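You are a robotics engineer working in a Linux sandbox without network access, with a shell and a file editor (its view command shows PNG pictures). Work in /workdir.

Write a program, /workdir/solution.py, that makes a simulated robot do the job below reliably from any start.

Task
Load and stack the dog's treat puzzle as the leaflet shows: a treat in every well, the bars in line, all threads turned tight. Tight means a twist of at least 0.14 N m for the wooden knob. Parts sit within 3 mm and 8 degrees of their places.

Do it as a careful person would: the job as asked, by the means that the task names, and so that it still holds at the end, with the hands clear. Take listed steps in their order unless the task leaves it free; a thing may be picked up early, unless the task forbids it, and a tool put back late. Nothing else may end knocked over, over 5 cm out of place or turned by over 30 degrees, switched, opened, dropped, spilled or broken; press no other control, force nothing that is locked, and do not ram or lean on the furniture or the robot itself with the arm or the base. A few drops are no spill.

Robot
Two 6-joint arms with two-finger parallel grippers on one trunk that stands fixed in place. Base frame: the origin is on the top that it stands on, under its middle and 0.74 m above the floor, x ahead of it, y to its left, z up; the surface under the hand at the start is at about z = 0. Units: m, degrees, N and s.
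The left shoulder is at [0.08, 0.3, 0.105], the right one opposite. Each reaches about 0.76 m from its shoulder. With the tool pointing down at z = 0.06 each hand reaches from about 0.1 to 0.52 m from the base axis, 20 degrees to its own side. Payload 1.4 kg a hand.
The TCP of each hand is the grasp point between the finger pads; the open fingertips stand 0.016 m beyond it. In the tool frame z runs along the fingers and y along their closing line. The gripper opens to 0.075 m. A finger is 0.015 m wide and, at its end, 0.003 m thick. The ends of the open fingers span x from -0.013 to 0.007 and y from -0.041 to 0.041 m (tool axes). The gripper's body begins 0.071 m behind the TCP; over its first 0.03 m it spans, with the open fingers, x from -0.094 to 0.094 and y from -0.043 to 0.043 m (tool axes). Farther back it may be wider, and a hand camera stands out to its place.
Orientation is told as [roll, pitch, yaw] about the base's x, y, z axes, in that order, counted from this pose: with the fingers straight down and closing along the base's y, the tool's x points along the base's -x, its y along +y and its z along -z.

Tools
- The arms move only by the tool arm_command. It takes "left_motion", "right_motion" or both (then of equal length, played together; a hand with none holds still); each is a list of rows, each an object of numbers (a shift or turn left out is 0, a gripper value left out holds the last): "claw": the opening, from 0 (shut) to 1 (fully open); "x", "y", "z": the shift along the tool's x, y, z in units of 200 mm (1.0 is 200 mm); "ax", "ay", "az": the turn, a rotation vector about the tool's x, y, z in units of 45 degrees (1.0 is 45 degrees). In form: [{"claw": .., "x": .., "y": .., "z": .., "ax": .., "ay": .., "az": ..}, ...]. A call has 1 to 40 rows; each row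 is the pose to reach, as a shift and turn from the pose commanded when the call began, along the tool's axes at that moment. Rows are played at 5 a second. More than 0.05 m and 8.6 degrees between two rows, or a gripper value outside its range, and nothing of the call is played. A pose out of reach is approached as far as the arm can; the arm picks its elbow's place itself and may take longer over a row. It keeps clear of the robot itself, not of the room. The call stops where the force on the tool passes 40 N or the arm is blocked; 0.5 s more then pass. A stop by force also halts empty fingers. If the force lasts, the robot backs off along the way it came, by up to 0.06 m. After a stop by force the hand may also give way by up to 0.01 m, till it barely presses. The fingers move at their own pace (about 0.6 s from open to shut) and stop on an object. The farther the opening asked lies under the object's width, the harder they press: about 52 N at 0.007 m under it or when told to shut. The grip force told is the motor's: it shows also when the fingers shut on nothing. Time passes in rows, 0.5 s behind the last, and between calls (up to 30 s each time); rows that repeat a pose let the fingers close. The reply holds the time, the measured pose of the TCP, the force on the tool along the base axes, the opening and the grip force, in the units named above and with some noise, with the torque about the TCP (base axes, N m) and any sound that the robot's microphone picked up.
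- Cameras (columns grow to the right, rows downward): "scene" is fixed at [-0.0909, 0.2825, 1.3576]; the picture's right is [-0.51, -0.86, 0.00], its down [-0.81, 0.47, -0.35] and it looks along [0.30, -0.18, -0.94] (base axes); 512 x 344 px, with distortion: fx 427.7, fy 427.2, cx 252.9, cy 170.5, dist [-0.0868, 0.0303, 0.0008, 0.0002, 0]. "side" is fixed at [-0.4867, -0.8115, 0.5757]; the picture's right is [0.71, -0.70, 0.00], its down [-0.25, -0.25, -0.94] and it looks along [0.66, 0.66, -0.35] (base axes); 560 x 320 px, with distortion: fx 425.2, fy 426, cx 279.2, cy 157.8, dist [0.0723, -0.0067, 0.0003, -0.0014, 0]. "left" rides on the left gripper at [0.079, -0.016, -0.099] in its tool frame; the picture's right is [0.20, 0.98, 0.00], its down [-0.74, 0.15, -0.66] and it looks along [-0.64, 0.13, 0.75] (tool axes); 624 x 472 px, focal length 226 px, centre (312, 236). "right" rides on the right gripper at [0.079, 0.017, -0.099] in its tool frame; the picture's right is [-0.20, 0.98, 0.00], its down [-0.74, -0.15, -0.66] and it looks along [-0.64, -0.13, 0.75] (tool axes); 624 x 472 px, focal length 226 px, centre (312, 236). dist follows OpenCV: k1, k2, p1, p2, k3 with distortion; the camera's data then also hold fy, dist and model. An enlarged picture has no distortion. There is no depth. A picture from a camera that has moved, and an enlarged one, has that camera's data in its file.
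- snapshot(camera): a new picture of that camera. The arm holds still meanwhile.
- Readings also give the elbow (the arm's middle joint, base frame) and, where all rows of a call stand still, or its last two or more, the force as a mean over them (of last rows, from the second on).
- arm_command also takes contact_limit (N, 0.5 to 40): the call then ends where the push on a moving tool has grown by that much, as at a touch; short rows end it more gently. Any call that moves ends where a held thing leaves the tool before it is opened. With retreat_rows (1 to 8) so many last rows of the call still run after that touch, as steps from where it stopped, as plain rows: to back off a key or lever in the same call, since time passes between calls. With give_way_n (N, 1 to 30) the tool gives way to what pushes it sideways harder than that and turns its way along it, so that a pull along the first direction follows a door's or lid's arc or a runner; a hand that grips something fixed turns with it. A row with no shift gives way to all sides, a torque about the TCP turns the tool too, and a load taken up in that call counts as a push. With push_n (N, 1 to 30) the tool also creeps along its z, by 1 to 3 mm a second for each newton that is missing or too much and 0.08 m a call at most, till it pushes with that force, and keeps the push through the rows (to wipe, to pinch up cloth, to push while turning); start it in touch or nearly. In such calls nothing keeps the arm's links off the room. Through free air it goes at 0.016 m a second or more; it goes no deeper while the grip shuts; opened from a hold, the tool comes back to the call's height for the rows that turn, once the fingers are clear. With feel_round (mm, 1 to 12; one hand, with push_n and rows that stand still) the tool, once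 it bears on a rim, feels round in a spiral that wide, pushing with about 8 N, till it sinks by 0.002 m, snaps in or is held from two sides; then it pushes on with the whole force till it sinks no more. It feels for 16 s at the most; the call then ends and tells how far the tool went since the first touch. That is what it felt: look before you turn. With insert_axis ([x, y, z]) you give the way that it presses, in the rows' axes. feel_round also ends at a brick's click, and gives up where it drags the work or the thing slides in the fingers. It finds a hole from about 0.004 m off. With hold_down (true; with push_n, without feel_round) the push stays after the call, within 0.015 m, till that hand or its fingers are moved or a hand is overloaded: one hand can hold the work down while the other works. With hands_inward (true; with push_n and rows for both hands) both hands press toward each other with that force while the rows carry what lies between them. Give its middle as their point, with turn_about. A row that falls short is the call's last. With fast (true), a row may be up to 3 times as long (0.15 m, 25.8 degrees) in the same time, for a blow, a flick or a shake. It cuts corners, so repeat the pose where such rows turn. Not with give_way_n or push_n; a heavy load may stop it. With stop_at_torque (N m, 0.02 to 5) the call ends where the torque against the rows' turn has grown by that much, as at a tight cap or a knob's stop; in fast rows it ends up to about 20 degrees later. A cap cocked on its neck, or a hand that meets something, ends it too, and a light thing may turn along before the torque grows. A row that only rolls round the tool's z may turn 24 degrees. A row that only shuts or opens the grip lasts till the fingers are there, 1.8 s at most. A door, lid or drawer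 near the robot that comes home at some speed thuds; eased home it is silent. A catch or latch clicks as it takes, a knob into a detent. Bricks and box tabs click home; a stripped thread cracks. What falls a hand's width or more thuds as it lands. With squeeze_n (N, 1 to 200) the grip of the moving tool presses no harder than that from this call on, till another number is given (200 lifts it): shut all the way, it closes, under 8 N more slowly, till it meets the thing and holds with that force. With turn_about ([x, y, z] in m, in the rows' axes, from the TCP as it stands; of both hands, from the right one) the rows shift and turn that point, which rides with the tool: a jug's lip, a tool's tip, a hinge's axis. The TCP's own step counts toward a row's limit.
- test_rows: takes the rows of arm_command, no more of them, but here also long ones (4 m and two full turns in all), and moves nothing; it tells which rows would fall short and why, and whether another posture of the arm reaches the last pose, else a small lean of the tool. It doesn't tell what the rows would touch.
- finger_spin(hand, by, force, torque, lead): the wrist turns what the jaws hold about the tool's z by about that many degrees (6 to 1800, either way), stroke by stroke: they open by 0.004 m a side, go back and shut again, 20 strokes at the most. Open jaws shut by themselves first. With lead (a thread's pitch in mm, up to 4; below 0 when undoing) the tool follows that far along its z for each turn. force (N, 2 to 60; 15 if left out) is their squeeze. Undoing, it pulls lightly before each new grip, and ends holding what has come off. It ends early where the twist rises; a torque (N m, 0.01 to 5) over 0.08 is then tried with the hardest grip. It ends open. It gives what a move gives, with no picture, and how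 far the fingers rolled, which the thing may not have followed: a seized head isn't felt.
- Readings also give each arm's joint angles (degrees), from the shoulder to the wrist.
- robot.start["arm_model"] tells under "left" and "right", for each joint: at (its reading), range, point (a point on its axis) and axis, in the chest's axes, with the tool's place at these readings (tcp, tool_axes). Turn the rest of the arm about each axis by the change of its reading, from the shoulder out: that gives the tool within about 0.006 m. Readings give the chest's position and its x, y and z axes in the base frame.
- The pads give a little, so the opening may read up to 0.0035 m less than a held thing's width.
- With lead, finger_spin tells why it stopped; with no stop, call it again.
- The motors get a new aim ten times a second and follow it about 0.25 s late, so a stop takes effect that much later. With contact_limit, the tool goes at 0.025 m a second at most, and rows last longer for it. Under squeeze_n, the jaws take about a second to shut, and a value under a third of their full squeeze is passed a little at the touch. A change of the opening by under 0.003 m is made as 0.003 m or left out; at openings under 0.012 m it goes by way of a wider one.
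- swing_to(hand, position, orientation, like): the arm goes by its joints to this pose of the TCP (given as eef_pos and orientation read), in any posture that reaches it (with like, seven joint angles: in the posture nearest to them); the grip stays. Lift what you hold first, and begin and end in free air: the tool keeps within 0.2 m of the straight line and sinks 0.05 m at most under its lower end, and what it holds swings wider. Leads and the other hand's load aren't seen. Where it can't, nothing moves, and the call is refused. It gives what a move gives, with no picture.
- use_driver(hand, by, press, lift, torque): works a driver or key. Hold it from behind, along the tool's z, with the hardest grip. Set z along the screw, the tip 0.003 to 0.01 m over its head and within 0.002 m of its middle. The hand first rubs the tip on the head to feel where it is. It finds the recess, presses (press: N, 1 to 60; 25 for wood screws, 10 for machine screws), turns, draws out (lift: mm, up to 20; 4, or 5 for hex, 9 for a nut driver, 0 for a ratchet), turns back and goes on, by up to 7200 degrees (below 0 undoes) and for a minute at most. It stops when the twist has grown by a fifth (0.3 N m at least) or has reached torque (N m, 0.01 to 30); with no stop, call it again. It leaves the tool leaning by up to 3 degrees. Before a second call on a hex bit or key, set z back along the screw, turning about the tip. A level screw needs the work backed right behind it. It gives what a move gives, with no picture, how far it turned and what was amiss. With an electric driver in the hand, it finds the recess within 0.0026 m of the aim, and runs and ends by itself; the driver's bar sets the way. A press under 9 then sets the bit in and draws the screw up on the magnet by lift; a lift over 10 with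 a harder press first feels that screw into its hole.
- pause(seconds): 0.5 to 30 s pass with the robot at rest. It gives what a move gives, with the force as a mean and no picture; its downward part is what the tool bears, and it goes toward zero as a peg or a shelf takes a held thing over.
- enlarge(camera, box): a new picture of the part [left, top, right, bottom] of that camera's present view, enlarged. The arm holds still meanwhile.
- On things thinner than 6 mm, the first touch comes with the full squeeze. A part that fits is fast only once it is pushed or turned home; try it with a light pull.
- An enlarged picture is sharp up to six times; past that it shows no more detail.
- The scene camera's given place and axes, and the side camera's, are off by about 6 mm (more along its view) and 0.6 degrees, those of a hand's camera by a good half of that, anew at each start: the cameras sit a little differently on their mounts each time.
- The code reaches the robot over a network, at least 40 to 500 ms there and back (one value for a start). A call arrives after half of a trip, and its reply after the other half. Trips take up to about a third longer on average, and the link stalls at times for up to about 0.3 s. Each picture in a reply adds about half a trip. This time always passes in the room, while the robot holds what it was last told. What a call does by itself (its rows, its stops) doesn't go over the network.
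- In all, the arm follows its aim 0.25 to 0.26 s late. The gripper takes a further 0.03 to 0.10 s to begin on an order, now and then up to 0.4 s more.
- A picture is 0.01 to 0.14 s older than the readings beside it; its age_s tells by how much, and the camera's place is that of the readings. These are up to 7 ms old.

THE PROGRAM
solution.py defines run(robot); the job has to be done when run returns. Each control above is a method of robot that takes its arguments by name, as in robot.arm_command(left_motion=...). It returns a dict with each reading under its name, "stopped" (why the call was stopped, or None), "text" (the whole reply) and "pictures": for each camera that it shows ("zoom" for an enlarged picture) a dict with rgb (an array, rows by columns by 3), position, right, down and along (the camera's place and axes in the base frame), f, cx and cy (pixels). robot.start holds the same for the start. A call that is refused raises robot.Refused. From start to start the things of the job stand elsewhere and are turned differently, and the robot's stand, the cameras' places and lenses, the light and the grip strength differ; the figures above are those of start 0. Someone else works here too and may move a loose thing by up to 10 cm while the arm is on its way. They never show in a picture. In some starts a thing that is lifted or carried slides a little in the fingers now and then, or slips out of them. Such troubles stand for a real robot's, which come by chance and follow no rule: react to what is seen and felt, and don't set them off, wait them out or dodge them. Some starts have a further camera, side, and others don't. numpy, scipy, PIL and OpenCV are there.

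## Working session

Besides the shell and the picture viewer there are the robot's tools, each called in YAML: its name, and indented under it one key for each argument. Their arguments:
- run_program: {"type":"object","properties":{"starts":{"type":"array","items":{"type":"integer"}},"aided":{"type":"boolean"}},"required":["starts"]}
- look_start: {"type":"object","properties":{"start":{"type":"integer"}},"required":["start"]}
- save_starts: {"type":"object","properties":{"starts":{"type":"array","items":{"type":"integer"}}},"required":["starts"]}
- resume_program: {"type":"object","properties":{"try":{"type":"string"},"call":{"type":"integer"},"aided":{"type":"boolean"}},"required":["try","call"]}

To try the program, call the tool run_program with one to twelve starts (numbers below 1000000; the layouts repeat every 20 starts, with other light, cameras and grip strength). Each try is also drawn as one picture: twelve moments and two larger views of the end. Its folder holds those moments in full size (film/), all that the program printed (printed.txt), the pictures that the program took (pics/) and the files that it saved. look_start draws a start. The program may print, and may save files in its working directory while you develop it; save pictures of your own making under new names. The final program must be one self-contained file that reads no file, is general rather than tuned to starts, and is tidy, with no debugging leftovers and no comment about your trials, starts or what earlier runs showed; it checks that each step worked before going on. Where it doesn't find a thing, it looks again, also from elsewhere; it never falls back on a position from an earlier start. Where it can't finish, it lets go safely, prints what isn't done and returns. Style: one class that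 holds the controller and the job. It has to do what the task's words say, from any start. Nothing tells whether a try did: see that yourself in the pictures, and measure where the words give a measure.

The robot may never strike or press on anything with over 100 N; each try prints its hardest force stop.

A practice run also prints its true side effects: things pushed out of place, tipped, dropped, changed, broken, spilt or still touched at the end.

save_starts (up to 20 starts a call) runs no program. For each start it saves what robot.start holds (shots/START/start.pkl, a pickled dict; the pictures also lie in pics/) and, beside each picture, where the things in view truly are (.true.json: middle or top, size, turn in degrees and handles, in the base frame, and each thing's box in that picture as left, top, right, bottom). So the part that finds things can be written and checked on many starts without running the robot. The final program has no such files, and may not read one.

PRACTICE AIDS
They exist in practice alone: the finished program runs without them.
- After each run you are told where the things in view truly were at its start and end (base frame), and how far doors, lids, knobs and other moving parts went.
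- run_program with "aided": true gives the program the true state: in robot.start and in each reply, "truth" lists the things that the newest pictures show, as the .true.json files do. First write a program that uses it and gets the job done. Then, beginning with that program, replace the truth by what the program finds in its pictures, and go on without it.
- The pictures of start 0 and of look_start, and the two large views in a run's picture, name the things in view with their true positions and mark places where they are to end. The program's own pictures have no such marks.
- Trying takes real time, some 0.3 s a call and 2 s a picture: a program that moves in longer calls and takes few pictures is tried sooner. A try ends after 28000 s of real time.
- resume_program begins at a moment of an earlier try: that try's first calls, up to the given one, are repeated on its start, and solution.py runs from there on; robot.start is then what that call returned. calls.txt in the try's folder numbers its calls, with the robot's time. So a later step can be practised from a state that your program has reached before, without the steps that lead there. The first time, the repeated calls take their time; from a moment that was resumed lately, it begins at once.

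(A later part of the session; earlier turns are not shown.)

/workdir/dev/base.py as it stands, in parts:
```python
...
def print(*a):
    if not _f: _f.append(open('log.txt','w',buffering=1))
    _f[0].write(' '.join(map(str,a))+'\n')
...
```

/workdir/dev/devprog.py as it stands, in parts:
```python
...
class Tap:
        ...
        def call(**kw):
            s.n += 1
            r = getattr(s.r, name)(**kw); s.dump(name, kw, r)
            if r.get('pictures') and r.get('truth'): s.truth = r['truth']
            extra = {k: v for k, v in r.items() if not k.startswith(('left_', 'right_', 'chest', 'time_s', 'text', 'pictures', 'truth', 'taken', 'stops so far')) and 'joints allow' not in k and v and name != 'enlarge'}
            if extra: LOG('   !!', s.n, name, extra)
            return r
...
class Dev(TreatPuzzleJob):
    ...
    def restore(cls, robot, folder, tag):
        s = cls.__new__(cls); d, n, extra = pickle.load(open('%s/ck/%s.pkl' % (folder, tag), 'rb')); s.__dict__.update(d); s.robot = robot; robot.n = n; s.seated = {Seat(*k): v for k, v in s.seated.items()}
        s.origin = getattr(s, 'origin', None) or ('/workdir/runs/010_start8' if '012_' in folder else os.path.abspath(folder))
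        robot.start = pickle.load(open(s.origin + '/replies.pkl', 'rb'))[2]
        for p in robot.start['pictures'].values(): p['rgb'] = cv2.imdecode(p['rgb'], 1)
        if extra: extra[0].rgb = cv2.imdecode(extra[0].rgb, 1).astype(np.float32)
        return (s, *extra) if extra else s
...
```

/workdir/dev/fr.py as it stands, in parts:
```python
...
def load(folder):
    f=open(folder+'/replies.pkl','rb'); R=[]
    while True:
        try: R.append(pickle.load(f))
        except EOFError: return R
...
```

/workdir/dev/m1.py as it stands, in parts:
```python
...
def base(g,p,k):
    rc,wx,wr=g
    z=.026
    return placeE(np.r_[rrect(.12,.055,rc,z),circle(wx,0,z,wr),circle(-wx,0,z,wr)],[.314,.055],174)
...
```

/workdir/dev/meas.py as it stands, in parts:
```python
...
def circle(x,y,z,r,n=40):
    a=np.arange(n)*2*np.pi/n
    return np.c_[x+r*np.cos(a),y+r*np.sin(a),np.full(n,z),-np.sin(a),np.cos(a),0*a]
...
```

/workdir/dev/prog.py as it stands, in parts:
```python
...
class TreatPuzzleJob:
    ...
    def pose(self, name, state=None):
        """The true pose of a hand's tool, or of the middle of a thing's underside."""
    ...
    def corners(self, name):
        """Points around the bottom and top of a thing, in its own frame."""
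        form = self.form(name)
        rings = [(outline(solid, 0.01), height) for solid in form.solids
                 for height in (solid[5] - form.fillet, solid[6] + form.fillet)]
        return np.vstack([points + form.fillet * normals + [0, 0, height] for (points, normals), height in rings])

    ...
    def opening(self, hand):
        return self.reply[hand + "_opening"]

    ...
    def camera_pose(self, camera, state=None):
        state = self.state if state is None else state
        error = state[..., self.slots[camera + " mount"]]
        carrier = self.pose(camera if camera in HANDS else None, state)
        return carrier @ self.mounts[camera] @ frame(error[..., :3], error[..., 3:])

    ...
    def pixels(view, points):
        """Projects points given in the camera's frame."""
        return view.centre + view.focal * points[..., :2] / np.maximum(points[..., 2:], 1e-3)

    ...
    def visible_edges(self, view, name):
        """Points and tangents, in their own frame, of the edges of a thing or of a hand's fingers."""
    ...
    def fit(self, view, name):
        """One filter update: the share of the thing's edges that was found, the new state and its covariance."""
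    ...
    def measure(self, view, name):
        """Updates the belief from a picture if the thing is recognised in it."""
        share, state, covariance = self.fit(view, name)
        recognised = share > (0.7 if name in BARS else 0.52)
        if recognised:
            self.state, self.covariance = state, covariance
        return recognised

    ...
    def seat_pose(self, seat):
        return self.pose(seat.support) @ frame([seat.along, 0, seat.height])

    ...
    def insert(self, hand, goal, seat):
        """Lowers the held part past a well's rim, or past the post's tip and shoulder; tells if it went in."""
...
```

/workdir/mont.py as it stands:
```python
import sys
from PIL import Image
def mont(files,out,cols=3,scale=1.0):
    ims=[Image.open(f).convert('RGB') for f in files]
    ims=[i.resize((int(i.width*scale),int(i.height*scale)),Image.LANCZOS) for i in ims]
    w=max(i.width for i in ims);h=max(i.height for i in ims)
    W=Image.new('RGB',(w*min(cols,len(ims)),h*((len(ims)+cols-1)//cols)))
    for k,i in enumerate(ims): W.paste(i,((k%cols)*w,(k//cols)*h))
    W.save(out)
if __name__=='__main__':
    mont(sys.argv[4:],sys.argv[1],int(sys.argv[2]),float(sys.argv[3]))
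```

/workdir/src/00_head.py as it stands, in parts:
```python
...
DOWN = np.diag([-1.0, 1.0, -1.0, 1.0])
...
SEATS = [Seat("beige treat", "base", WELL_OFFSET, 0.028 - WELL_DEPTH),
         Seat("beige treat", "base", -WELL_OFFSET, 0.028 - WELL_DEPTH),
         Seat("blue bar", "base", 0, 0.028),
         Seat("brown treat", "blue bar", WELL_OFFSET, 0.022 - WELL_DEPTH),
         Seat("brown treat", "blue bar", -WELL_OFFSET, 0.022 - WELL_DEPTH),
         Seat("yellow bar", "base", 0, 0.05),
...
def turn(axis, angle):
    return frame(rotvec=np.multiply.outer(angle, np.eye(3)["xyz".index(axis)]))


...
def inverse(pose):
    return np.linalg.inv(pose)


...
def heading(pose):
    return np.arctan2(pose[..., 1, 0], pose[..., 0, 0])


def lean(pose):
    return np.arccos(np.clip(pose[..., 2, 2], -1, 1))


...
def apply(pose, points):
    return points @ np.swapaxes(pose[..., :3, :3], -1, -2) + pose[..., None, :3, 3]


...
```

run_program:
  starts: [2,3,4,5,7,11,14,15]
  aided: true

```text
start 2: the program ran to its end; ended at 736 s after 284 calls; force stops 0; side effects: none; picture: runs/023_start2/film.png
truly, at the start (base frame, m): treat puzzle base middle [0.268, 0.031, 0.049], turned 18.0 degrees; beige dog treat middle [0.409, -0.313, 0.011], turned -71.0 degrees; beige dog treat middle [0.259, -0.286, 0.011], turned -93.0 degrees; blue treat bar middle [0.33, 0.33, 0.015], turned -90.0 degrees; brown dog treat middle [0.262, -0.223, 0.011], turned 125.0 degrees; brown dog treat middle [0.311, -0.288, 0.011], turned -84.0 degrees; yellow treat bar middle [0.415, 0.33, 0.015], turned -90.0 degrees; green dog treat middle [0.242, -0.106, 0.007], turned 149.0 degrees; green dog treat middle [0.363, -0.29, 0.011], turned -75.0 degrees; red cover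 bar middle [0.245, 0.33, 0.011], turned -90.0 degrees; wooden knob middle [0.413, -0.234, 0.02], turned 92.0 degrees; puzzle parts tray middle [0.33, 0.33, 0.007], turned -90.0 degrees; dog treat tray middle [0.331, -0.237, 0.007], turned -88.0 degrees; leaflet middle [0.58, 0.04, 0.133], turned -90.0 degrees; ice pop stand middle [0.545, 0.48, -0.171], turned -90.0 degrees
truly, at the end (base frame, m): treat puzzle base middle [0.268, 0.031, 0.049], turned 17.0 degrees; beige dog treat middle [0.333, 0.05, 0.018], turned 18.0 degrees; beige dog treat middle [0.202, 0.011, 0.018], turned -163.0 degrees; blue treat bar middle [0.268, 0.031, 0.039], turned -162.0 degrees; brown dog treat middle [0.331, 0.052, 0.04], turned -161.0 degrees; brown dog treat middle [0.202, 0.01, 0.04], turned 18.0 degrees; yellow treat bar middle [0.268, 0.031, 0.061], turned -163.0 degrees; green dog treat middle [0.201, 0.011, 0.062], turned -161.0 degrees; green dog treat middle [0.333, 0.051, 0.062], turned 17.0 degrees; red cover bar middle [0.267, 0.03, 0.079], turned -163.0 degrees; wooden knob middle [0.268, 0.031, 0.103], turned 139.0 degrees; puzzle parts tray middle [0.33, 0.33, 0.007], turned -90.0 degrees; dog treat tray middle [0.331, -0.238, 0.007], turned -88.0 degrees
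The puzzle is loaded and tight.

start 3: the program ran to its end; ended at 887 s after 313 calls; force stops 0; side effects: none; picture: runs/023_start3/film.png
truly, at the start (base frame, m): treat puzzle base middle [0.313, 0.054, 0.049], turned 167.0 degrees; beige dog treat middle [0.411, -0.101, 0.011], turned 75.0 degrees; beige dog treat middle [0.344, -0.214, 0.011], turned -138.0 degrees; blue treat bar middle [0.38, 0.38, 0.015], turned -90.0 degrees; brown dog treat middle [0.296, -0.125, 0.011], turned -86.0 degrees; brown dog treat middle [0.289, -0.293, 0.007], turned 172.0 degrees; yellow treat bar middle [0.465, 0.38, 0.015], turned -90.0 degrees; green dog treat middle [0.348, -0.129, 0.011], turned -95.0 degrees; green dog treat middle [0.444, -0.26, 0.011], turned -176.0 degrees; red cover bar middle [0.295, 0.38, 0.011], turned -90.0 degrees; wooden knob middle [0.452, -0.175, 0.02], turned 90.0 degrees; puzzle parts tray middle [0.38, 0.38, 0.007], turned -90.0 degrees; dog treat tray middle [0.37, -0.175, 0.007], turned -90.0 degrees; leaflet middle [0.636, 0.026, 0.133], turned -91.0 degrees; lemon bar middle [0.595, -0.375, -0.179], turned -92.0 degrees; cooling tray middle [0.595, -0.33, -0.188], turned -90.0 degrees
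truly, at the end (base frame, m): treat puzzle base middle [0.313, 0.054, 0.049], turned 167.0 degrees; beige dog treat middle [0.378, 0.039, 0.018], turned -10.0 degrees; beige dog treat middle [0.245, 0.068, 0.018], turned 168.0 degrees; blue treat bar middle [0.312, 0.053, 0.039], turned 167.0 degrees; brown dog treat middle [0.379, 0.039, 0.04], turned 170.0 degrees; brown dog treat middle [0.245, 0.069, 0.04], turned 167.0 degrees; yellow treat bar middle [0.312, 0.053, 0.061], turned 167.0 degrees; green dog treat middle [0.38, 0.039, 0.062], turned 168.0 degrees; green dog treat middle [0.244, 0.068, 0.062], turned 166.0 degrees; red cover bar middle [0.312, 0.053, 0.079], turned 167.0 degrees; wooden knob middle [0.313, 0.054, 0.103], turned 131.0 degrees; puzzle parts tray middle [0.38, 0.38, 0.007], turned -90.0 degrees
Setback: the right arm was stopped (stopped in row 6 (right hand): the held thing left the tool; the commanded pose is now the measured one)
Setback: the puzzle isn't where it was
The puzzle is loaded and tight.

start 4: the program ran to its end; ended at 955 s after 350 calls; force stops 0; side effects: none; picture: runs/023_start4/film.png
truly, at the start (base frame, m): treat puzzle base middle [0.335, 0.091, 0.049], turned 174.0 degrees; beige dog treat middle [0.307, -0.148, 0.011], turned -143.0 degrees; beige dog treat middle [0.226, -0.2, 0.011], turned -63.0 degrees; blue treat bar middle [0.33, 0.33, 0.015], turned -90.0 degrees; brown dog treat middle [0.349, -0.289, 0.011], turned 53.0 degrees; brown dog treat middle [0.334, -0.214, 0.011], turned 34.0 degrees; yellow treat bar middle [0.415, 0.33, 0.015], turned -90.0 degrees; green dog treat middle [0.279, -0.116, 0.011], turned -173.0 degrees; green dog treat middle [0.232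, -0.344, 0.007], turned -8.0 degrees; red cover bar middle [0.245, 0.33, 0.011], turned -90.0 degrees; wooden knob middle [0.4, -0.222, 0.02], turned 78.0 degrees; puzzle parts tray middle [0.33, 0.33, 0.007], turned -90.0 degrees; dog treat tray middle [0.32, -0.205, 0.007], turned -102.0 degrees; leaflet middle [0.587, 0.039, 0.133], turned -92.0 degrees
truly, at the end (base frame, m): treat puzzle base middle [0.249, 0.087, 0.049], turned 173.0 degrees; blue treat bar middle [0.248, 0.087, 0.039], turned 173.0 degrees; brown dog treat middle [0.317, 0.079, 0.04], turned -9.0 degrees; yellow treat bar middle [0.248, 0.088, 0.061], turned 173.0 degrees; green dog treat middle [0.18, 0.095, 0.062], turned -7.0 degrees; red cover bar middle [0.248, 0.087, 0.079], turned 173.0 degrees; wooden knob middle [0.249, 0.087, 0.103], turned 109.0 degrees; puzzle parts tray middle [0.33, 0.33, 0.007], turned -90.0 degrees; dog treat tray middle [0.32, -0.205, 0.007], turned -102.0 degrees
Setback: the left hand's camera doesn't see what the scene camera saw
Setback: the right arm was stopped on its way (stopped in row 8 (right hand): the held thing left the tool; the commanded pose is now the measured one)
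The puzzle is loaded and tight.

start 5: the program ran to its end; ended at 904 s after 342 calls; force stops 0; side effects: none; picture: runs/023_start5/film.png
truly, at the start (base frame, m): treat puzzle base middle [0.324, 0.09, 0.049], turned -24.0 degrees; beige dog treat middle [0.382, -0.107, 0.011], turned 12.0 degrees; beige dog treat middle [0.236, -0.233, 0.011], turned 155.0 degrees; blue treat bar middle [0.33, 0.38, 0.015], turned -90.0 degrees; brown dog treat middle [0.327, -0.242, 0.011], turned -159.0 degrees; brown dog treat middle [0.302, -0.167, 0.011], turned 81.0 degrees; yellow treat bar middle [0.415, 0.38, 0.015], turned -90.0 degrees; green dog treat middle [0.319, -0.076, 0.011], turned -164.0 degrees; green dog treat middle [0.259, -0.145, 0.011], turned -7.0 degrees; red cover bar middle [0.245, 0.38, 0.011], turned -90.0 degrees; wooden knob middle [0.398, -0.166, 0.02], turned 85.0 degrees; puzzle parts tray middle [0.33, 0.38, 0.007], turned -90.0 degrees; dog treat tray middle [0.316, -0.159, 0.007], turned -95.0 degrees; leaflet middle [0.58, 0.09, 0.133], turned -90.0 degrees
truly, at the end (base frame, m): treat puzzle base middle [0.324, 0.09, 0.049], turned -24.0 degrees; beige dog treat middle [0.262, 0.12, 0.018], turned -24.0 degrees; beige dog treat middle [0.385, 0.065, 0.018], turned 156.0 degrees; blue treat bar middle [0.324, 0.09, 0.039], turned 156.0 degrees; brown dog treat middle [0.261, 0.118, 0.04], turned 155.0 degrees; brown dog treat middle [0.384, 0.063, 0.04], turned -25.0 degrees; yellow treat bar middle [0.324, 0.09, 0.061], turned 156.0 degrees; green dog treat middle [0.262, 0.118, 0.062], turned -24.0 degrees; green dog treat middle [0.386, 0.062, 0.062], turned -26.0 degrees; red cover bar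 middle [0.325, 0.09, 0.079], turned 156.0 degrees; wooden knob middle [0.324, 0.09, 0.103], turned 136.0 degrees; puzzle parts tray middle [0.33, 0.38, 0.007], turned -90.0 degrees
The puzzle is loaded and tight.

start 7: the program ran to its end; ended at 872 s after 320 calls; force stops 0; side effects: none; picture: runs/023_start7/film.png
truly, at the start (base frame, m): treat puzzle base middle [0.317, 0.083, 0.049], turned 58.0 degrees; beige dog treat middle [0.356, -0.179, 0.011], turned 95.0 degrees; beige dog treat middle [0.255, -0.256, 0.011], turned 53.0 degrees; blue treat bar middle [0.33, 0.38, 0.015], turned -90.0 degrees; brown dog treat middle [0.238, -0.159, 0.011], turned -105.0 degrees; brown dog treat middle [0.277, -0.17, 0.011], turned 88.0 degrees; yellow treat bar middle [0.415, 0.38, 0.015], turned -90.0 degrees; green dog treat middle [0.314, -0.12, 0.011], turned 81.0 degrees; green dog treat middle [0.364, -0.266, 0.011], turned -30.0 degrees; red cover bar middle [0.245, 0.38, 0.011], turned -90.0 degrees; wooden knob middle [0.399, -0.191, 0.02], turned 88.0 degrees; puzzle parts tray middle [0.33, 0.38, 0.007], turned -90.0 degrees; dog treat tray middle [0.317, -0.188, 0.007], turned -92.0 degrees; leaflet middle [0.582, 0.068, 0.133], turned -90.0 degrees
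truly, at the end (base frame, m): treat puzzle base middle [0.243, 0.125, 0.049], turned 58.0 degrees; beige dog treat middle [0.207, 0.068, 0.018], turned 58.0 degrees; beige dog treat middle [0.277, 0.182, 0.018], turned 58.0 degrees; blue treat bar middle [0.243, 0.125, 0.039], turned 58.0 degrees; brown dog treat middle [0.206, 0.066, 0.04], turned -122.0 degrees; brown dog treat middle [0.277, 0.182, 0.04], turned -121.0 degrees; yellow treat bar middle [0.242, 0.125, 0.061], turned 58.0 degrees; green dog treat middle [0.205, 0.068, 0.062], turned 58.0 degrees; green dog treat middle [0.277, 0.181, 0.062], turned 58.0 degrees; red cover bar middle [0.243, 0.126, 0.079], turned 58.0 degrees; wooden knob middle [0.243, 0.125, 0.103], turned 116.0 degrees; puzzle parts tray middle [0.33, 0.38, 0.007], turned -90.0 degrees
Setback: the left hand's camera doesn't see what the scene camera saw
The puzzle is loaded and tight.

start 11: the program ran to its end; ended at 952 s after 382 calls; force stops 0; side effects: none; picture: runs/023_start11/film.png
truly, at the start (base frame, m): treat puzzle base middle [0.351, 0.076, 0.049], turned -20.0 degrees; beige dog treat middle [0.436, -0.17, 0.011], turned 73.0 degrees; beige dog treat middle [0.393, -0.199, 0.011], turned 75.0 degrees; blue treat bar middle [0.38, 0.33, 0.015], turned -90.0 degrees; brown dog treat middle [0.401, -0.273, 0.011], turned -163.0 degrees; brown dog treat middle [0.326, -0.235, 0.011], turned -162.0 degrees; yellow treat bar middle [0.465, 0.33, 0.015], turned -90.0 degrees; green dog treat middle [0.365, -0.343, 0.007], turned -49.0 degrees; green dog treat middle [0.347, -0.148, 0.011], turned 104.0 degrees; red cover bar middle [0.295, 0.33, 0.011], turned -90.0 degrees; wooden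 knob middle [0.452, -0.225, 0.02], turned 90.0 degrees; puzzle parts tray middle [0.38, 0.33, 0.007], turned -90.0 degrees; dog treat tray middle [0.37, -0.225, 0.007], turned -90.0 degrees; leaflet middle [0.636, 0.035, 0.133], turned -91.0 degrees
truly, at the end (base frame, m): treat puzzle base middle [0.351, 0.076, 0.049], turned -20.0 degrees; beige dog treat middle [0.288, 0.097, 0.018], turned -20.0 degrees; beige dog treat middle [0.414, 0.052, 0.018], turned -21.0 degrees; blue treat bar middle [0.351, 0.076, 0.039], turned 160.0 degrees; brown dog treat middle [0.286, 0.101, 0.04], turned 160.0 degrees; brown dog treat middle [0.413, 0.053, 0.04], turned 160.0 degrees; yellow treat bar middle [0.351, 0.076, 0.061], turned 160.0 degrees; green dog treat middle [0.285, 0.1, 0.062], turned -19.0 degrees; green dog treat middle [0.412, 0.054, 0.062], turned 161.0 degrees; red cover bar middle [0.351, 0.076, 0.079], turned 160.0 degrees; wooden knob middle [0.351, 0.076, 0.103], turned 99.0 degrees; puzzle parts tray middle [0.38, 0.33, 0.007], turned -90.0 degrees
Setback: the fingers don't get down around the green treat 2
Setback: the puzzle isn't where it was
The puzzle is loaded and tight.

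start 14: the program ran to its end; ended at 605 s after 251 calls; force stops 0; side effects: none; picture: runs/023_start14/film.png
truly, at the start (base frame, m): treat puzzle base middle [0.326, -0.008, 0.049], turned 68.0 degrees; beige dog treat middle [0.403, -0.251, 0.011], turned 0.0 degrees; beige dog treat middle [0.276, -0.359, 0.011], turned 4.0 degrees; blue treat bar middle [0.38, 0.28, 0.015], turned -90.0 degrees; brown dog treat middle [0.37, -0.202, 0.011], turned 134.0 degrees; brown dog treat middle [0.387, -0.346, 0.011], turned -168.0 degrees; yellow treat bar middle [0.465, 0.28, 0.015], turned -90.0 degrees; green dog treat middle [0.303, -0.278, 0.011], turned 129.0 degrees; green dog treat middle [0.281, -0.205, 0.011], turned 163.0 degrees; red cover bar middle [0.295, 0.28, 0.011], turned -90.0 degrees; wooden knob middle [0.452, -0.275, 0.02], turned 90.0 degrees; puzzle parts tray middle [0.38, 0.28, 0.007], turned -90.0 degrees; dog treat tray middle [0.37, -0.275, 0.007], turned -90.0 degrees; perch tray middle [0.3, 0.42, -0.188], turned -90.0 degrees; leaflet middle [0.63, -0.01, 0.133], turned -90.0 degrees; ice pop stand middle [0.595, 0.43, -0.171], turned -90.0 degrees
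truly, at the end (base frame, m): treat puzzle base middle [0.326, -0.008, 0.049], turned 68.0 degrees; beige dog treat middle [0.35, 0.055, 0.018], turned 69.0 degrees; beige dog treat middle [0.3, -0.073, 0.018], turned 69.0 degrees; blue treat bar middle [0.325, -0.009, 0.039], turned -111.0 degrees; brown dog treat middle [0.301, -0.072, 0.04], turned -111.0 degrees; brown dog treat middle [0.35, 0.054, 0.04], turned -111.0 degrees; yellow treat bar middle [0.326, -0.009, 0.061], turned -111.0 degrees; green dog treat middle [0.3, -0.074, 0.062], turned -111.0 degrees; green dog treat middle [0.35, 0.054, 0.062], turned -111.0 degrees; red cover bar middle [0.325, -0.008, 0.079], turned -112.0 degrees; wooden knob middle [0.326, -0.008, 0.11], turned 137.0 degrees; dog treat tray middle [0.37, -0.275, 0.007], turned -90.0 degrees; puzzle parts tray middle [0.38, 0.28, 0.007], turned -90.0 degrees; perch tray middle [0.3, 0.42, -0.188], turned -90.0 degrees
Setback: the puzzle isn't where it was
Setback: the puzzle isn't where it was
Setback: the puzzle isn't where it was
Setback: the puzzle isn't where it was
Setback: the puzzle isn't where it was
Setback: the puzzle isn't where it was
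Not done: tightening.

start 15: the program ran to its end; ended at 778 s after 290 calls; force stops 0; side effects: none; picture: runs/023_start15/film.png
truly, at the start (base frame, m): treat puzzle base middle [0.28, 0.112, 0.049], turned 36.0 degrees; beige dog treat middle [0.386, -0.103, 0.011], turned -146.0 degrees; beige dog treat middle [0.234, -0.198, 0.011], turned 104.0 degrees; blue treat bar middle [0.33, 0.38, 0.015], turned -90.0 degrees; brown dog treat middle [0.276, -0.133, 0.011], turned -110.0 degrees; brown dog treat middle [0.346, -0.254, 0.011], turned 83.0 degrees; yellow treat bar middle [0.415, 0.38, 0.015], turned -90.0 degrees; green dog treat middle [0.336, -0.144, 0.011], turned -63.0 degrees; green dog treat middle [0.279, -0.293, 0.007], turned -148.0 degrees; red cover bar middle [0.245, 0.38, 0.011], turned -90.0 degrees; wooden knob middle [0.402, -0.175, 0.02], turned 90.0 degrees; puzzle parts tray middle [0.33, 0.38, 0.007], turned -90.0 degrees; dog treat tray middle [0.32, -0.175, 0.007], turned -90.0 degrees; leaflet middle [0.584, 0.091, 0.133], turned -90.0 degrees
truly, at the end (base frame, m): treat puzzle base middle [0.28, 0.112, 0.049], turned 36.0 degrees; beige dog treat middle [0.224, 0.073, 0.018], turned -144.0 degrees; beige dog treat middle [0.334, 0.151, 0.018], turned -144.0 degrees; blue treat bar middle [0.28, 0.112, 0.039], turned -145.0 degrees; brown dog treat middle [0.334, 0.151, 0.04], turned 35.0 degrees; brown dog treat middle [0.223, 0.073, 0.04], turned 36.0 degrees; yellow treat bar middle [0.28, 0.112, 0.061], turned -145.0 degrees; green dog treat middle [0.335, 0.153, 0.062], turned 34.0 degrees; green dog treat middle [0.224, 0.073, 0.062], turned -144.0 degrees; red cover bar middle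 [0.279, 0.112, 0.079], turned -144.0 degrees; wooden knob middle [0.28, 0.112, 0.103], turned 143.0 degrees; puzzle parts tray middle [0.33, 0.38, 0.007], turned -90.0 degrees; dog treat tray middle [0.32, -0.175, 0.007], turned -90.0 degrees
The puzzle is loaded and tight.
```

```bash
cd /workdir && cat > dev/acc.py <<'E'
import sys,pickle,numpy as np,glob
def last_truth(folder):
    f=open(folder+'/replies.pkl','rb'); seen={}; base=None
    while True:
        try: n,kw,r=pickle.load(f)
        except EOFError: break
        if not r.get('pictures'): continue
        T=r.get('truth') or []
        for t in T:
            if 'base' in t['name']: base=t
        for t in T:
            if base and any(w in t['name'] for w in ('dog treat','treat bar','cover','knob')) and 'tray' not in t['name']:
                d=np.array(t['centre'][:2])-base['centre'][:2]; a=np.radians(base['yaw']); d=np.array([[np.cos(a),np.sin(a)],[-np.sin(a),np.cos(a)]])@d
                s=int(np.sign(d[0])) if 'dog' in t['name'] else 0; d[0]-=s*.068
                if np.linalg.norm(d)<.01: seen[(t['name'].split()[0],s)]=(d*1e3,(t['yaw']-base['yaw']+90)%180-90,t['centre'][2])
    return seen
for folder in sys.argv[1:]:
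    print(folder[5:],' '.join('%s(%.1f,%.1f|%.0f)'%(k[0][:2],*d,y*(k[0]!='wooden')) for k,(d,y,z) in last_truth(folder).items()))
E
python3 dev/acc.py runs/023*; for s in 5 11; do ./L 023_$s "^= "; done; ./L 023_14 "see" | tail -0; ./A 023_14 213 222
```

```text
023_start11 be(1.6,-1.8|0) be(-0.6,-1.0|-1) bl(0.0,0.0|0) br(-1.9,-0.4|0) br(-1.6,1.3|0) ye(0.0,0.0|0) gr(-3.2,0.2|1) gr(-2.2,-0.0|1) re(0.0,0.0|0) wo(0.0,0.0|-0)
023_start14 be(-0.6,1.3|1) be(-2.0,-0.2|1) bl(-1.3,0.6|1) br(-1.5,1.0|1) br(-0.7,-0.8|1) ye(-0.9,-0.4|1) gr(-1.5,1.0|1) gr(-2.9,-0.6|1) re(-0.4,0.9|0) wo(0.0,0.0|0)
023_start15 be(-1.4,-0.2|0) be(-0.2,1.4|0) bl(0.0,0.0|-1) br(-1.4,-0.2|-1) br(-1.0,2.0|0) ye(0.0,0.0|-1) gr(0.6,0.8|-2) gr(-0.2,1.4|0) re(-0.8,0.6|0) wo(0.0,0.0|-0)
023_start2 be(-0.3,-0.8|1) be(-1.0,0.2|0) bl(0.0,0.0|1) br(-1.6,1.7|2) br(-1.3,-0.8|1) ye(0.0,0.0|0) gr(0.0,0.1|0) gr(-1.9,0.5|2) re(-1.2,-0.7|0) wo(0.0,0.0|-0)
023_start3 be(1.4,1.7|1) be(1.3,-0.0|3) bl(0.7,1.2|0) br(0.3,-0.2|3) br(1.6,0.7|0) ye(0.7,1.2|0) gr(-0.7,-0.5|1) gr(2.4,1.9|-1) re(0.7,1.2|0) wo(0.0,0.0|-0)
023_start4 be(0.3,1.3|3) be(2.6,-1.0|1) bl(1.0,0.1|0) br(-0.5,-0.3|-2) br(1.7,-1.5|1) ye(1.1,-0.9|0) gr(-0.3,-1.3|2) gr(1.5,0.5|0) re(1.0,0.1|0) wo(0.0,0.0|-0)
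023_start5 be(-0.8,2.2|0) be(-2.1,2.0|0) bl(0.0,0.0|0) br(-2.2,-0.3|-1) br(-0.9,-0.0|-1) ye(0.0,0.0|0) gr(0.0,-0.4|-2) gr(-0.0,0.4|0) re(0.9,0.4|0) wo(0.0,0.0|-0)
023_start7 be(-1.6,1.4|0) be(0.6,0.3|0) bl(0.0,0.0|0) br(-1.6,0.1|0) br(-1.6,1.4|1) ye(-0.5,0.8|0) gr(-0.5,2.0|0) gr(-2.5,0.8|0) re(0.8,0.5|0) wo(0.0,0.0|0)
= seated beige treat 2 [1.9 0.1 0.7] @ 44
= seated beige treat 1 [2.2 0.1 0.2] @ 67
= seated blue bar [0.3 0.1 0.2] @ 85
= seated brown treat 1 [2. -0.1 0. ] @ 109
= seated brown treat 2 [1.7 -0.1 0. ] @ 139
= seated yellow bar [0.2 -0. 0.1] @ 158
= seated green treat 1 [0.5 0. 2.4] @ 181
= seated green treat 2 [0.5 -0. 0.1] @ 229
= seated red bar [0.9 0.1 0.1] @ 248
= seated knob [0.7 7.9 0.3] @ 277
= twist 0.35 tilt 0 left
= knob [0.2 -0.3]
= seated beige treat 1 [2. -0.1 0.2] @ 45
= seated beige treat 2 [1. -0. 1.1] @ 71
= seated blue bar [0.6 -0.1 0. ] @ 90
= seated brown treat 2 [1.3 -0.1 0.1] @ 128
= seated brown treat 1 [2.3 0.1 0.1] @ 148
= seated yellow bar [0.4 0.1 0.1] @ 173
= seated green treat 1 [2. -0.1 0.5] @ 195
= TROUBLE the fingers don't get down around the green treat 2 @ 233 ['fill', 'true_up', 'true_up', 'take']
= seated green treat 2 [1.7 -0.1 0.6] @ 275
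= seated red bar [0.5 0. 0. ] @ 293
= seated knob [0.9 7.7 0.5] @ 310
= TROUBLE the puzzle isn't where it was @ 313 ['screw_down']
= twist 0.36 tilt 0 left
= knob [0.1 0.1]
 mv 213 r 4 [303.4 -52.6 182.6] err [0.9 -1.3 -0.6] [-0.2 -0.1 0.1] F [3.3, 2.1, 1.9] op 0.0748
 see 214 r red bar 106 q=0.45 [320.1 -8.4 71.7] [0.4 68.5] moved [-1. -0. 0.2] vs truth [-4.9 -0.4 -0.3] yaw 0.5 tilt 0
 see 214 r base 115 q=0.80 [321.5 -8.8 -0. ] [0. 68.5] moved [0.1 -0.5 0.1] vs truth [-4.5 -0.8 0.5] yaw 0.5 tilt 0
 see 214 r knob 71 q=0.95 [321.4 -8.8 93.7] [0.1 38.7] moved [-0. 0.1 -0. ] vs truth [-4.6 -0.8 -0.3] yaw 81.7 tilt 0
= TROUBLE the puzzle isn't where it was @ 214 ['screw_down']
== checkpoint w call 214
> let_go @ 214 t 511.0
> survey @ 214 t 511.0
 mv 215 r 27 [41.2 -523.2 164.1] err [1.9 0.4 -0.2] [-0.1 -0.1 0.2] F [0.1, -3.0, 1.7] op 0.0748
 see 216 s treat tray 146 q=1.00 [366.2 -275.7 0.1] [0. 0.1] moved [-0.1 -0. -0.1] vs truth [-3.8 -0.7 0.1] yaw -89.9 tilt 0
 see 217 s parts tray 174 q=0.98 [373.7 280.5 -0. ] [0. 0.1] moved [2. -0.1 -0. ] vs truth [-6.3 0.5 -0. ] yaw -89.9 tilt 0
 see 218 s base 180 q=0.95 [321. -8.7 -0. ] [0.1 68.7] moved [-0.3 -0. -0.1] vs truth [-5. -0.7 0.5] yaw 0.7 tilt 0
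== checkpoint screw call 219
 mv 220 r 27 [302.9 -53. 182.5] err [2. -0.8 0.3] [-0.2 -0.1 -0.1] F [-2.6, -3.4, -3.4] op 0.0748
 see 221 r red bar 107 q=0.52 [320.1 -8.3 71.7] [0.4 68.6] moved [-0.3 0.5 0.4] vs truth [-4.8 -0.3 -0.3] yaw 0.6 tilt 0
 see 221 r base 115 q=0.80 [321.5 -8.6 -0. ] [0.1 68.6] moved [0.9 0.1 0. ] vs truth [-4.5 -0.5 0.5] yaw 0.6 tilt 0
 see 221 r knob 71 q=0.97 [321.2 -8.5 93.6] [0.1 39.1] moved [-0.1 0.1 -0.1] vs truth [-4.8 -0.5 -0.4] yaw 82.1 tilt 0
= TROUBLE the puzzle isn't where it was @ 221 ['screw_down']
== checkpoint w call 221
> let_go @ 221 t 528.2
> survey @ 221 t 528.2
 mv 222 r 27 [41.2 -523.2 164.1] err [0.4 0.7 0.2] [-0.1 -0.1 0. ] F [0.4, -3.5, 2.5] op 0.0748
```

```bash
cd /workdir && ./L 023_3 "TROUBLE"; python3 mont.py view/m.png 2 0.85 runs/023_start14/fits/214.jpg runs/023_start11/fits/313.jpg; W=150 ./A 023_11 208 262 | grep -v "mv"
```

```text
= TROUBLE the right arm was stopped (stopped in row 6 (right hand): the held thing left the tool; the commanded pose is now the measured one) @ 83 ['f
= TROUBLE the puzzle isn't where it was @ 247 ['screw_down']
 grip 208 r 0.0242 -> 0.0239 0.0
> pick green treat 2 @ 209 t 429.0
 plan green treat 2 0.90 left ease 0.96 turn 0/0 tilt 15 op 0.032 0.3s
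> approach green treat 2 @ 209 t 429.0
 see 212 l green treat 2 83 q=0.86 [259.5 -81.1 0.1] [0.1 -179.6] moved [0.9 -1.6 0.5] vs truth [-2.5 -1.1 -0.4] yaw 0.4 tilt 0
> take green treat 2 @ 212 t 441.8
 grip 217 l 0 -> 0.0156 16.2
> place left @ 218 t 452.4
 see 220 l green treat 2 39 q=1.00 [281.3 82.6 85.9] [1.7 161.3] moved [1.6 -0.7 -0.5] vs truth [-2.8 -1.3 1.4] yaw 0.3 tilt 3
 see 221 l base 135 q=0.60 [348.8 75.8 -0.2] [0.1 159.9] moved [0.4 -1. 0.5] vs truth [-2.1 -0.3 0.3] yaw -0.1 tilt 0
 see 221 l yellow bar 106 q=0.90 [348.6 76.1 50.1] [0.2 -20.2] moved [-0.1 -0. -0.3] vs truth [-2.4 -1. 0.1] yaw -0.2 tilt 0
> sink left @ 222 t 458.8
> sink left @ 223 t 461.3
 grip 225 l 0.0189 -> 0.019 0.1
 see 228 l green treat 2 80 q=0.79 [286.6 103.8 54.9] [0.1 149.4] moved [1.9 7. -0.5] vs truth [-3.4 -2.2 -0.6] yaw 0.4 tilt 0
 see 228 l yellow bar 202 q=0.98 [348.4 76.2 50.1] [0.2 -20.2] moved [-1.6 -1.7 0.1] vs truth [-2.6 -0.8 0.1] yaw -0.2 tilt 0
> approach green treat 2 @ 228 t 468.9
 see 230 l green treat 2 65 q=0.84 [288.9 105.1 55. ] [0.2 149. ] moved [1.4 0.1 0.1] vs truth [-1. -0.9 -0.5] yaw -0.0 tilt 0
> take green treat 2 @ 230 t 472.0
= TROUBLE the fingers don't get down around the green treat 2 @ 233 ['fill', 'true_up', 'true_up', 'take']
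== checkpoint w call 233
> let_go @ 233 t 477.0
> survey @ 234 t 478.9
 see 236 s treat tray 146 q=0.99 [367.3 -226.1 0.1] [0. -0.1] moved [0.3 0.1 -0.2] 
 see 237 s parts tray 174 q=0.99 [375.2 330.7 -0.1] [0. -0.1] moved [-0.5 0.1 0. ] vs truth [-4.8 0.7 -0.1] yaw 89.9 tilt 0
 see 238 s base 240 q=0.69 [349.1 76.1 -0.2] [0.1 160.1] moved [0.5 0.2 -0. ] vs truth [-1.8 0.1 0.3] yaw 0.1 tilt 0
 see 239 s red bar 152 q=0.95 [293.1 330.4 4. ] [0. 90.] moved [-0. 0.1 0.1] vs truth [-1.9 0.4 -0. ] yaw -0.0 tilt 0
== checkpoint s7 call 240
 plan green treat 2 0.01 left ease 0.21 turn 0/0 tilt 20 op 0.021 left ease 0.81 turn 0/0 tilt 15 op 0.022 0.3s
> pick green treat 2 @ 240 t 484.6
 plan green treat 2 0.01 left ease 0.21 turn 0/0 tilt 20 op 0.021 left ease 0.81 turn 0/0 tilt 15 op 0.022 0.4s
> approach green treat 2 @ 240 t 484.6
 see 242 l green treat 2 60 q=0.94 [288.9 104.5 55.1] [0.2 149. ] moved [-0.4 -0.8 0.2] vs truth [-1.1 -1.5 -0.4] yaw -0.0 tilt 0
> take green treat 2 @ 242 t 493.0
 grip 251 l 0 -> 0.0095 23.9
> free_spot green treat 2 @ 252 t 507.2
> put_down left @ 252 t 507.2
> sink left @ 253 t 512.8
 grip 255 l 0.0155 -> 0.0156 0.5
> pick green treat 2 @ 256 t 519.0
 plan green treat 2 0.90 left ease 0.95 turn 0/0 tilt 15 op 0.032 0.3s
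> approach green treat 2 @ 256 t 519.0
 see 258 l green treat 2 81 q=0.91 [192.8 160.4 0.2] [0. 61.7] moved [-10. -0.6 0.8] vs truth [1.8 -0.6 -0.3] yaw -0.3 tilt 0
 plan green treat 2 0.82 left ease 0.97 turn 0/0 tilt 20 op 0.032 0.3s
> approach green treat 2 @ 258 t 520.7
 see 260 l green treat 2 81 q=0.92 [192.4 160.2 0.3] [0.1 61.6] moved [-0.3 -0.3 0.2] vs truth [1.4 -0.8 -0.2] yaw -0.4 tilt 0
> take green treat 2 @ 260 t 522.9
```

View /workdir/view/m.png

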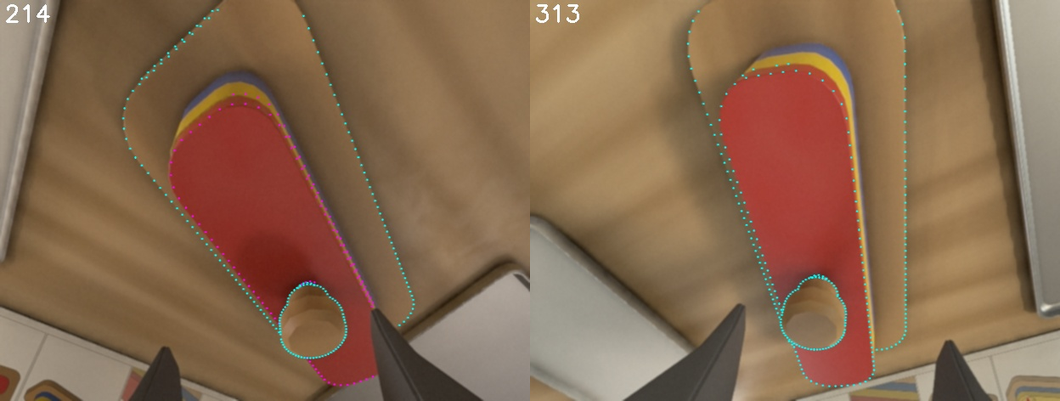

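```bash
cd /workdir && export OMP_NUM_THREADS=1 OPENBLAS_NUM_THREADS=1 && cat dev/fr.py; cat > dev/a2.py <<'E'
import sys; sys.path.insert(0,'dev')
from fr import *
import re
for folder in sys.argv[1:]:
    L=open(folder+'/log.txt').read().split('\n'); out=[]
    for i,l in enumerate(L):
        if not l.startswith('> place'): continue
        sees=[(int(m.split()[1]),m) for m in L[i:i+45] if m.startswith('  see')]
        if 'treat' not in sees[0][1]: continue
        name=' '.join(sees[0][1].split()[3:6]); hand=l.split()[2]
        later=[n for n,m in sees if name in m and n>sees[0][0]+3]
        if not later: continue
        j0,v,n=Dev.restore(SimpleNamespace(),folder,'f%03d'%sees[0][0]); prior=(inverse(j0.pose(hand))@j0.pose(name))
        j1,v,n=Dev.restore(SimpleNamespace(),folder,'f%03d'%(sees[0][0]+1)); T=j1.pose(hand); post=inverse(T)@j1.pose(name)
        j,v,n=Dev.restore(SimpleNamespace(),folder,'f%03d'%later[0]); j.__class__=TreatPuzzleJob
        seat=[s for s in SEATS if s not in j.seated][0]
        R=turn('z',-heading(T@DOWN))[:3,:3]
        a=R@(j.pose(name)-j.seat_pose(seat))[:3,3]; j.measure(v,name); j.measure(v,seat.support); b=R@(j.pose(name)-j.seat_pose(seat))[:3,3]
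        print(folder[14:],sees[0][0],hand[0],'tilt %2.0f'%(180-np.degrees(lean(T))),'roll %4.0f'%np.degrees(j1.arms[hand].joints[5]),'op %.1f'%(j1.opening(hand)*1e3),'inhand',R@T[:3,:3]@(post-prior)[:3,3]*1e3,'bel',a[:2]*1e3,'meas',b[:2]*1e3,'diff',(b-a)[:2]*1e3)
E
python3 dev/a2.py runs/023_start{2,3,4,5,7,11,14}| sed 's/  */ /g; s/\[ /[/g'
```

```text
import sys; sys.path.insert(0,'dev')
from devprog import *
import devprog
devprog._log.append(open('/dev/null','w'))
def load(folder):
    f=open(folder+'/replies.pkl','rb'); R=[]
    while True:
        try: R.append(pickle.load(f))
        except EOFError: return R
def fake(folder):
    R=load(folder); st=R[0][2]
    for p in st['pictures'].values(): p['rgb']=cv2.imdecode(p['rgb'],1)
    return SimpleNamespace(start=st,n=0,truth=st.get('truth')),R
if __name__=='__main__':
    np.set_printoptions(precision=2)
    rb,R=fake(sys.argv[1]); j=TreatPuzzleJob(rb)
    cmd={h:j.arms[h].command for h in HANDS}; prev={h:np.degrees(j.arms[h].joints) for h in HANDS}; pc=dict(prev)
    for i,(n,kw,r) in enumerate(R):
        if n!='arm_command': continue
        for h in HANDS:
            if h+'_motion' in kw:
                w=kw[h+'_motion'][-1]
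                cmd[h]=cmd[h]@frame([w.get(k,0)*.2 for k in 'xyz'],[w.get(k,0)*np.radians(45) for k in ('ax','ay','az')])
                c=np.degrees(j.backward(h,cmd[h])); q=np.array(r[h+'_joint angles'])[JOINTS]
                print(i,h[0],len(kw[h+'_motion']),'dc',c-pc[h],'dq',q-prev[h],'lag',c-q); prev[h]=q; pc[h]=c
2 31 r tilt 15 roll 39 op 14.0 inhand [1.4 0. -0.4] bel [-0.3 -0.4] meas [-0.2 -0.5] diff [0.1 -0. ]
2 49 r tilt 14 roll 52 op 17.9 inhand [0.4 -0.5 -0. ] bel [0.3 0.9] meas [-1. 1.3] diff [-1.3 0.4]
2 92 r tilt 15 roll 39 op 15.7 inhand [1.8 0. 1.5] bel [0.1 0.4] meas [-0.8 1.2] diff [-0.9 0.7]
2 109 r tilt 15 roll 53 op 17.9 inhand [1.5 0.2 0.3] bel [-0.1 -0.6] meas [-1.1 -0.1] diff [-1. 0.5]
2 145 r tilt 14 roll 40 op 16.0 inhand [1.8 0.3 2.5] bel [0.4 0.6] meas [0.3 0.7] diff [-0.1 0.1]
2 164 r tilt 15 roll 52 op 15.4 inhand [2.8 -0.4 -0.9] bel [1. 1.] meas [-1.3 1.6] diff [-2.4 0.6]
3 29 r tilt 15 roll 74 op 16.1 inhand [3.2 -0.3 0.3] bel [0. -0.9] meas [-1.4 -1. ] diff [-1.4 -0.1]
3 47 r tilt 15 roll 58 op 15.9 inhand [3.2 -0.2 0.6] bel [0.4 0.5] meas [-1.2 -0.1] diff [-1.5 -0.6]
3 101 r tilt 20 roll 59 op 15.1 inhand [1. 0.2 0.7] bel [0.5 1.9] meas [0.1 1.4] diff [-0.4 -0.5]
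3 122 r tilt 20 roll 77 op 15.6 inhand [2.7 -0.1 0.1] bel [-0.1 -0. ] meas [-1.3 0.4] diff [-1.2 0.4]
3 161 r tilt 15 roll 58 op 16.1 inhand [1.9 0.1 0.7] bel [1.3 1.2] meas [1.1 1.4] diff [-0.2 0.3]
3 196 l tilt 15 roll 40 op 16.3 inhand [3.7 0.3 1.4] bel [-0.2 -0.5] meas [-1.6 -1. ] diff [-1.4 -0.5]
4 59 r tilt 15 roll 83 op 15.6 inhand [2.1 0. -1. ] bel [-0.6 15.7] meas [-1.6 15.6] diff [-1. -0.1]
4 85 r tilt 15 roll 66 op 15.6 inhand [3.5 -0.2 -0.1] bel [-0.4 0.3] meas [-1.9 0.7] diff [-1.5 0.4]
4 125 r tilt 15 roll 67 op 15.9 inhand [2.9 -0.2 -0.4] bel [0.3 1.7] meas [-1. 2.1] diff [-1.4 0.4]
4 165 r tilt 15 roll 84 op 16.1 inhand [2.3 -0.1 1.9] bel [0.1 1. ] meas [-0.4 0.8] diff [-0.5 -0.2]
4 204 r tilt 15 roll 67 op 15.1 inhand [0.4 0.5 1.1] bel [-0.6 0.8] meas [0.7 0.3] diff [1.3 -0.4]
4 235 l tilt 15 roll 50 op 18.2 inhand [1.1 0.3 2.3] bel [0.6 -1. ] meas [-0.9 -0.9] diff [-1.5 0.1]
5 31 r tilt 15 roll 86 op 15.7 inhand [2.5 -0.1 -1.3] bel [-0.5 1.7] meas [-0.9 1.7] diff [-0.4 0. ]
5 52 r tilt 23 roll 72 op 16.2 inhand [2.4 -0. 0.5] bel [0.2 1.6] meas [-1.5 1.7] diff [-1.6 0. ]
5 95 r tilt 28 roll 73 op 15.7 inhand [1.5 0.3 -1.2] bel [0.2 0.9] meas [-1.9 0.8] diff [-2.1 -0.1]
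5 131 l tilt 15 roll 23 op 18.0 inhand [-0.3 0.5 -0.3] bel [0.3 0.4] meas [-1.3 -1.1] diff [-1.6 -1.5]
5 169 l tilt 20 roll 15 op 14.8 inhand [0.6 -0.2 -0.5] bel [0.3 -0.8] meas [0.1 -0.5] diff [-0.2 0.3]
5 206 l tilt 15 roll 23 op 17.1 inhand [2.1 0.2 0.8] bel [-0.8 -0.3] meas [-2.3 -0.8] diff [-1.5 -0.5]
7 43 r tilt 25 roll 9 op 16.8 inhand [1.3 -0. 0.4] bel [-0.2 0. ] meas [-0.7 0.6] diff [-0.5 0.6]
7 63 r tilt 15 roll 11 op 16.5 inhand [2.1 -0.4 0.8] bel [-0.8 -0.3] meas [-2.6 0.3] diff [-1.8 0.6]
7 117 r tilt 15 roll 11 op 16.2 inhand [1.7 -0.3 -0.8] bel [-0.3 -0.7] meas [-1.4 0.4] diff [-1.1 1. ]
7 137 l tilt 20 roll 91 op 15.1 inhand [1.7 0.1 -1.5] bel [0.3 0.1] meas [-1.8 0.3] diff [-2.1 0.1]
7 174 r tilt 15 roll 11 op 16.2 inhand [1.6 -0.4 -0. ] bel [1.6 -0.2] meas [0.3 0.6] diff [-1.3 0.9]
7 209 l tilt 15 roll 86 op 16.8 inhand [2.5 0.4 0.3] bel [-0.5 -0.5] meas [-2. -0.5] diff [-1.4 0.1]
11 33 r tilt 15 roll 79 op 13.3 inhand [0.5 0.1 -0.1] bel [0.4 0.6] meas [1.1 -1.7] diff [0.8 -2.3]
11 55 r tilt 25 roll 66 op 13.7 inhand [1.7 0.2 -0.7] bel [-0.8 0.4] meas [-0.4 -1. ] diff [0.4 -1.4]
11 115 l tilt 15 roll 16 op 18.2 inhand [1. 0. 0.3] bel [1.3 -0.1] meas [-0.6 -1.1] diff [-2. -1.]
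11 137 r tilt 16 roll 80 op 16.0 inhand [2.2 -0.2 -0.2] bel [-1. 1.5] meas [-1.8 1.5] diff [-0.8 -0.1]
11 182 l tilt 24 roll 16 op 16.0 inhand [2.1 -0. -0.7] bel [-0. 0.5] meas [-1.9 -0.3] diff [-1.9 -0.8]
11 220 l tilt 15 roll 23 op 12.9 inhand [1.7 -0.1 -0.4] bel [0.7 -0.8] meas [1.1 6.1] diff [0.4 7. ]
11 266 l tilt 20 roll 23 op 16.7 inhand [1.9 0.3 0.3] bel [0.1 0.1] meas [-1.7 -0.3] diff [-1.7 -0.4]
14 31 r tilt 15 roll -19 op 16.4 inhand [1.3 -0.2 -0.4] bel [0. 0.4] meas [-0.3 0.9] diff [-0.3 0.5]
14 59 r tilt 15 roll -25 op 16.8 inhand [2. -0.3 0.8] bel [-0.3 -0.3] meas [-1.6 0.3] diff [-1.3 0.6]
14 97 r tilt 15 roll -19 op 17.2 inhand [1.4 -0.3 0.2] bel [0.3 -0.5] meas [-0.3 0.1] diff [-0.6 0.6]
14 113 r tilt 15 roll -25 op 16.8 inhand [1.7 -0.2 0. ] bel [0.3 -0.3] meas [0.3 0.3] diff [0. 0.7]
14 148 r tilt 15 roll -19 op 16.6 inhand [1.7 -0.2 0.3] bel [0.5 -0.1] meas [-0.4 0.4] diff [-0.9 0.5]
14 165 r tilt 15 roll -25 op 17.0 inhand [0.6 -0.2 -0.7] bel [-0.4 -0. ] meas [-1.5 0.5] diff [-1.1 0.5]
```

```bash
cd /workdir && python3 - <<'E'
import cv2,numpy as np
ims=[]
for f in ['3/fits/029','3/fits/196','4/fits/085','11/fits/220','11/fits/033','4/fits/059']:
    im=cv2.imread('runs/023_start%s.jpg'%f); m=(im[...,0]>200)&(im[...,1]>200)&(im[...,2]<120); y,x=np.nonzero(m); c=(float(x.mean()),float(y.mean()))
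    ims.append(cv2.resize(cv2.getRectSubPix(im,(250,220),c),None,fx=1.5,fy=1.5,interpolation=cv2.INTER_CUBIC))
cv2.imwrite('view/m.png',np.vstack([np.hstack(ims[:3]),np.hstack(ims[3:])]))
E
```

```text
<stdin>:4: RuntimeWarning: Mean of empty slice.
numpy/_core/_methods.py:144: RuntimeWarning: invalid value encountered in scalar divide
  ret = ret.dtype.type(ret / rcount)
bash:  5320 Segmentation fault         python3 - <<'E'
import cv2,numpy as np
ims=[]
for f in ['3/fits/029','3/fits/196','4/fits/085','11/fits/220','11/fits/033','4/fits/059']:
    im=cv2.imread('runs/023_start%s.jpg'%f); m=(im[...,0]>200)&(im[...,1]>200)&(im[...,2]<120); y,x=np.nonzero(m); c=(float(x.mean()),float(y.mean()))
    ims.append(cv2.resize(cv2.getRectSubPix(im,(250,220),c),None,fx=1.5,fy=1.5,interpolation=cv2.INTER_CUBIC))
cv2.imwrite('view/m.png',np.vstack([np.hstack(ims[:3]),np.hstack(ims[3:])]))
E
```

View /workdir/view/m.png

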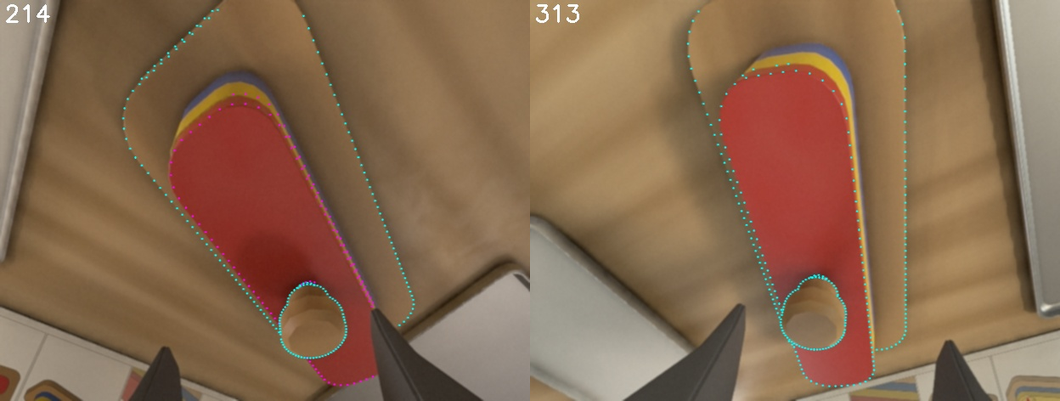

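```bash
cd /workdir && cat > dev/cr.py <<'E'
# cr.py cols run:call[b] ... : cropped fits, prior red, posterior cyan
import sys; sys.path.insert(0,'dev')
from fr import *
ims=[]; S=330
for a in sys.argv[2:]:
    r,c=a.split(':'); j,v,n=Dev.restore(SimpleNamespace(),'runs/'+r.replace('_','_start'),'f'+c); j.__class__=TreatPuzzleJob
    def pts():
        E=j.visible_edges(v,n); return j.pixels(v,apply(inverse(j.camera_pose(v.camera))@j.pose(n),E[:,0]))
    p0=pts(); q,j.state,_=j.fit(v,n); p1=pts(); P=j.pixels(v,apply(inverse(j.camera_pose(v.camera))@j.pose(n),j.corners(n))); P=np.clip(P,0,v.size)
    mid=(P.min(0)+P.max(0))/2; k=S/(np.ptp(P,axis=0).max()*1.3)
    im=cv2.warpAffine((255*(np.clip(v.rgb[...,::-1],0,255)/255)**.7).astype(np.uint8),np.c_[np.eye(2)*k,S/2-k*mid],(S,S),flags=cv2.INTER_CUBIC)
    for p,col in ((p0,(0,0,255)),(p1,(255,255,0))):
        for u in (p-mid)*k+S/2: cv2.circle(im,tuple(int(x) for x in u*16),14,col,-1,cv2.LINE_AA,4)
    cv2.putText(im,'%s %.2f'%(a,q),(3,14),0,.5,(255,255,255),1); ims.append(im)
c=int(sys.argv[1]); ims+=[ims[0]*0]*(-len(ims)%c)
cv2.imwrite('view/m.png',np.vstack([np.hstack(ims[i:i+c]) for i in range(0,len(ims),c)]))
E
python3 dev/cr.py 3 023_3:029 023_3:196 023_4:085 023_11:220 023_11:033 023_4:059
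```

```text
(no output)
```

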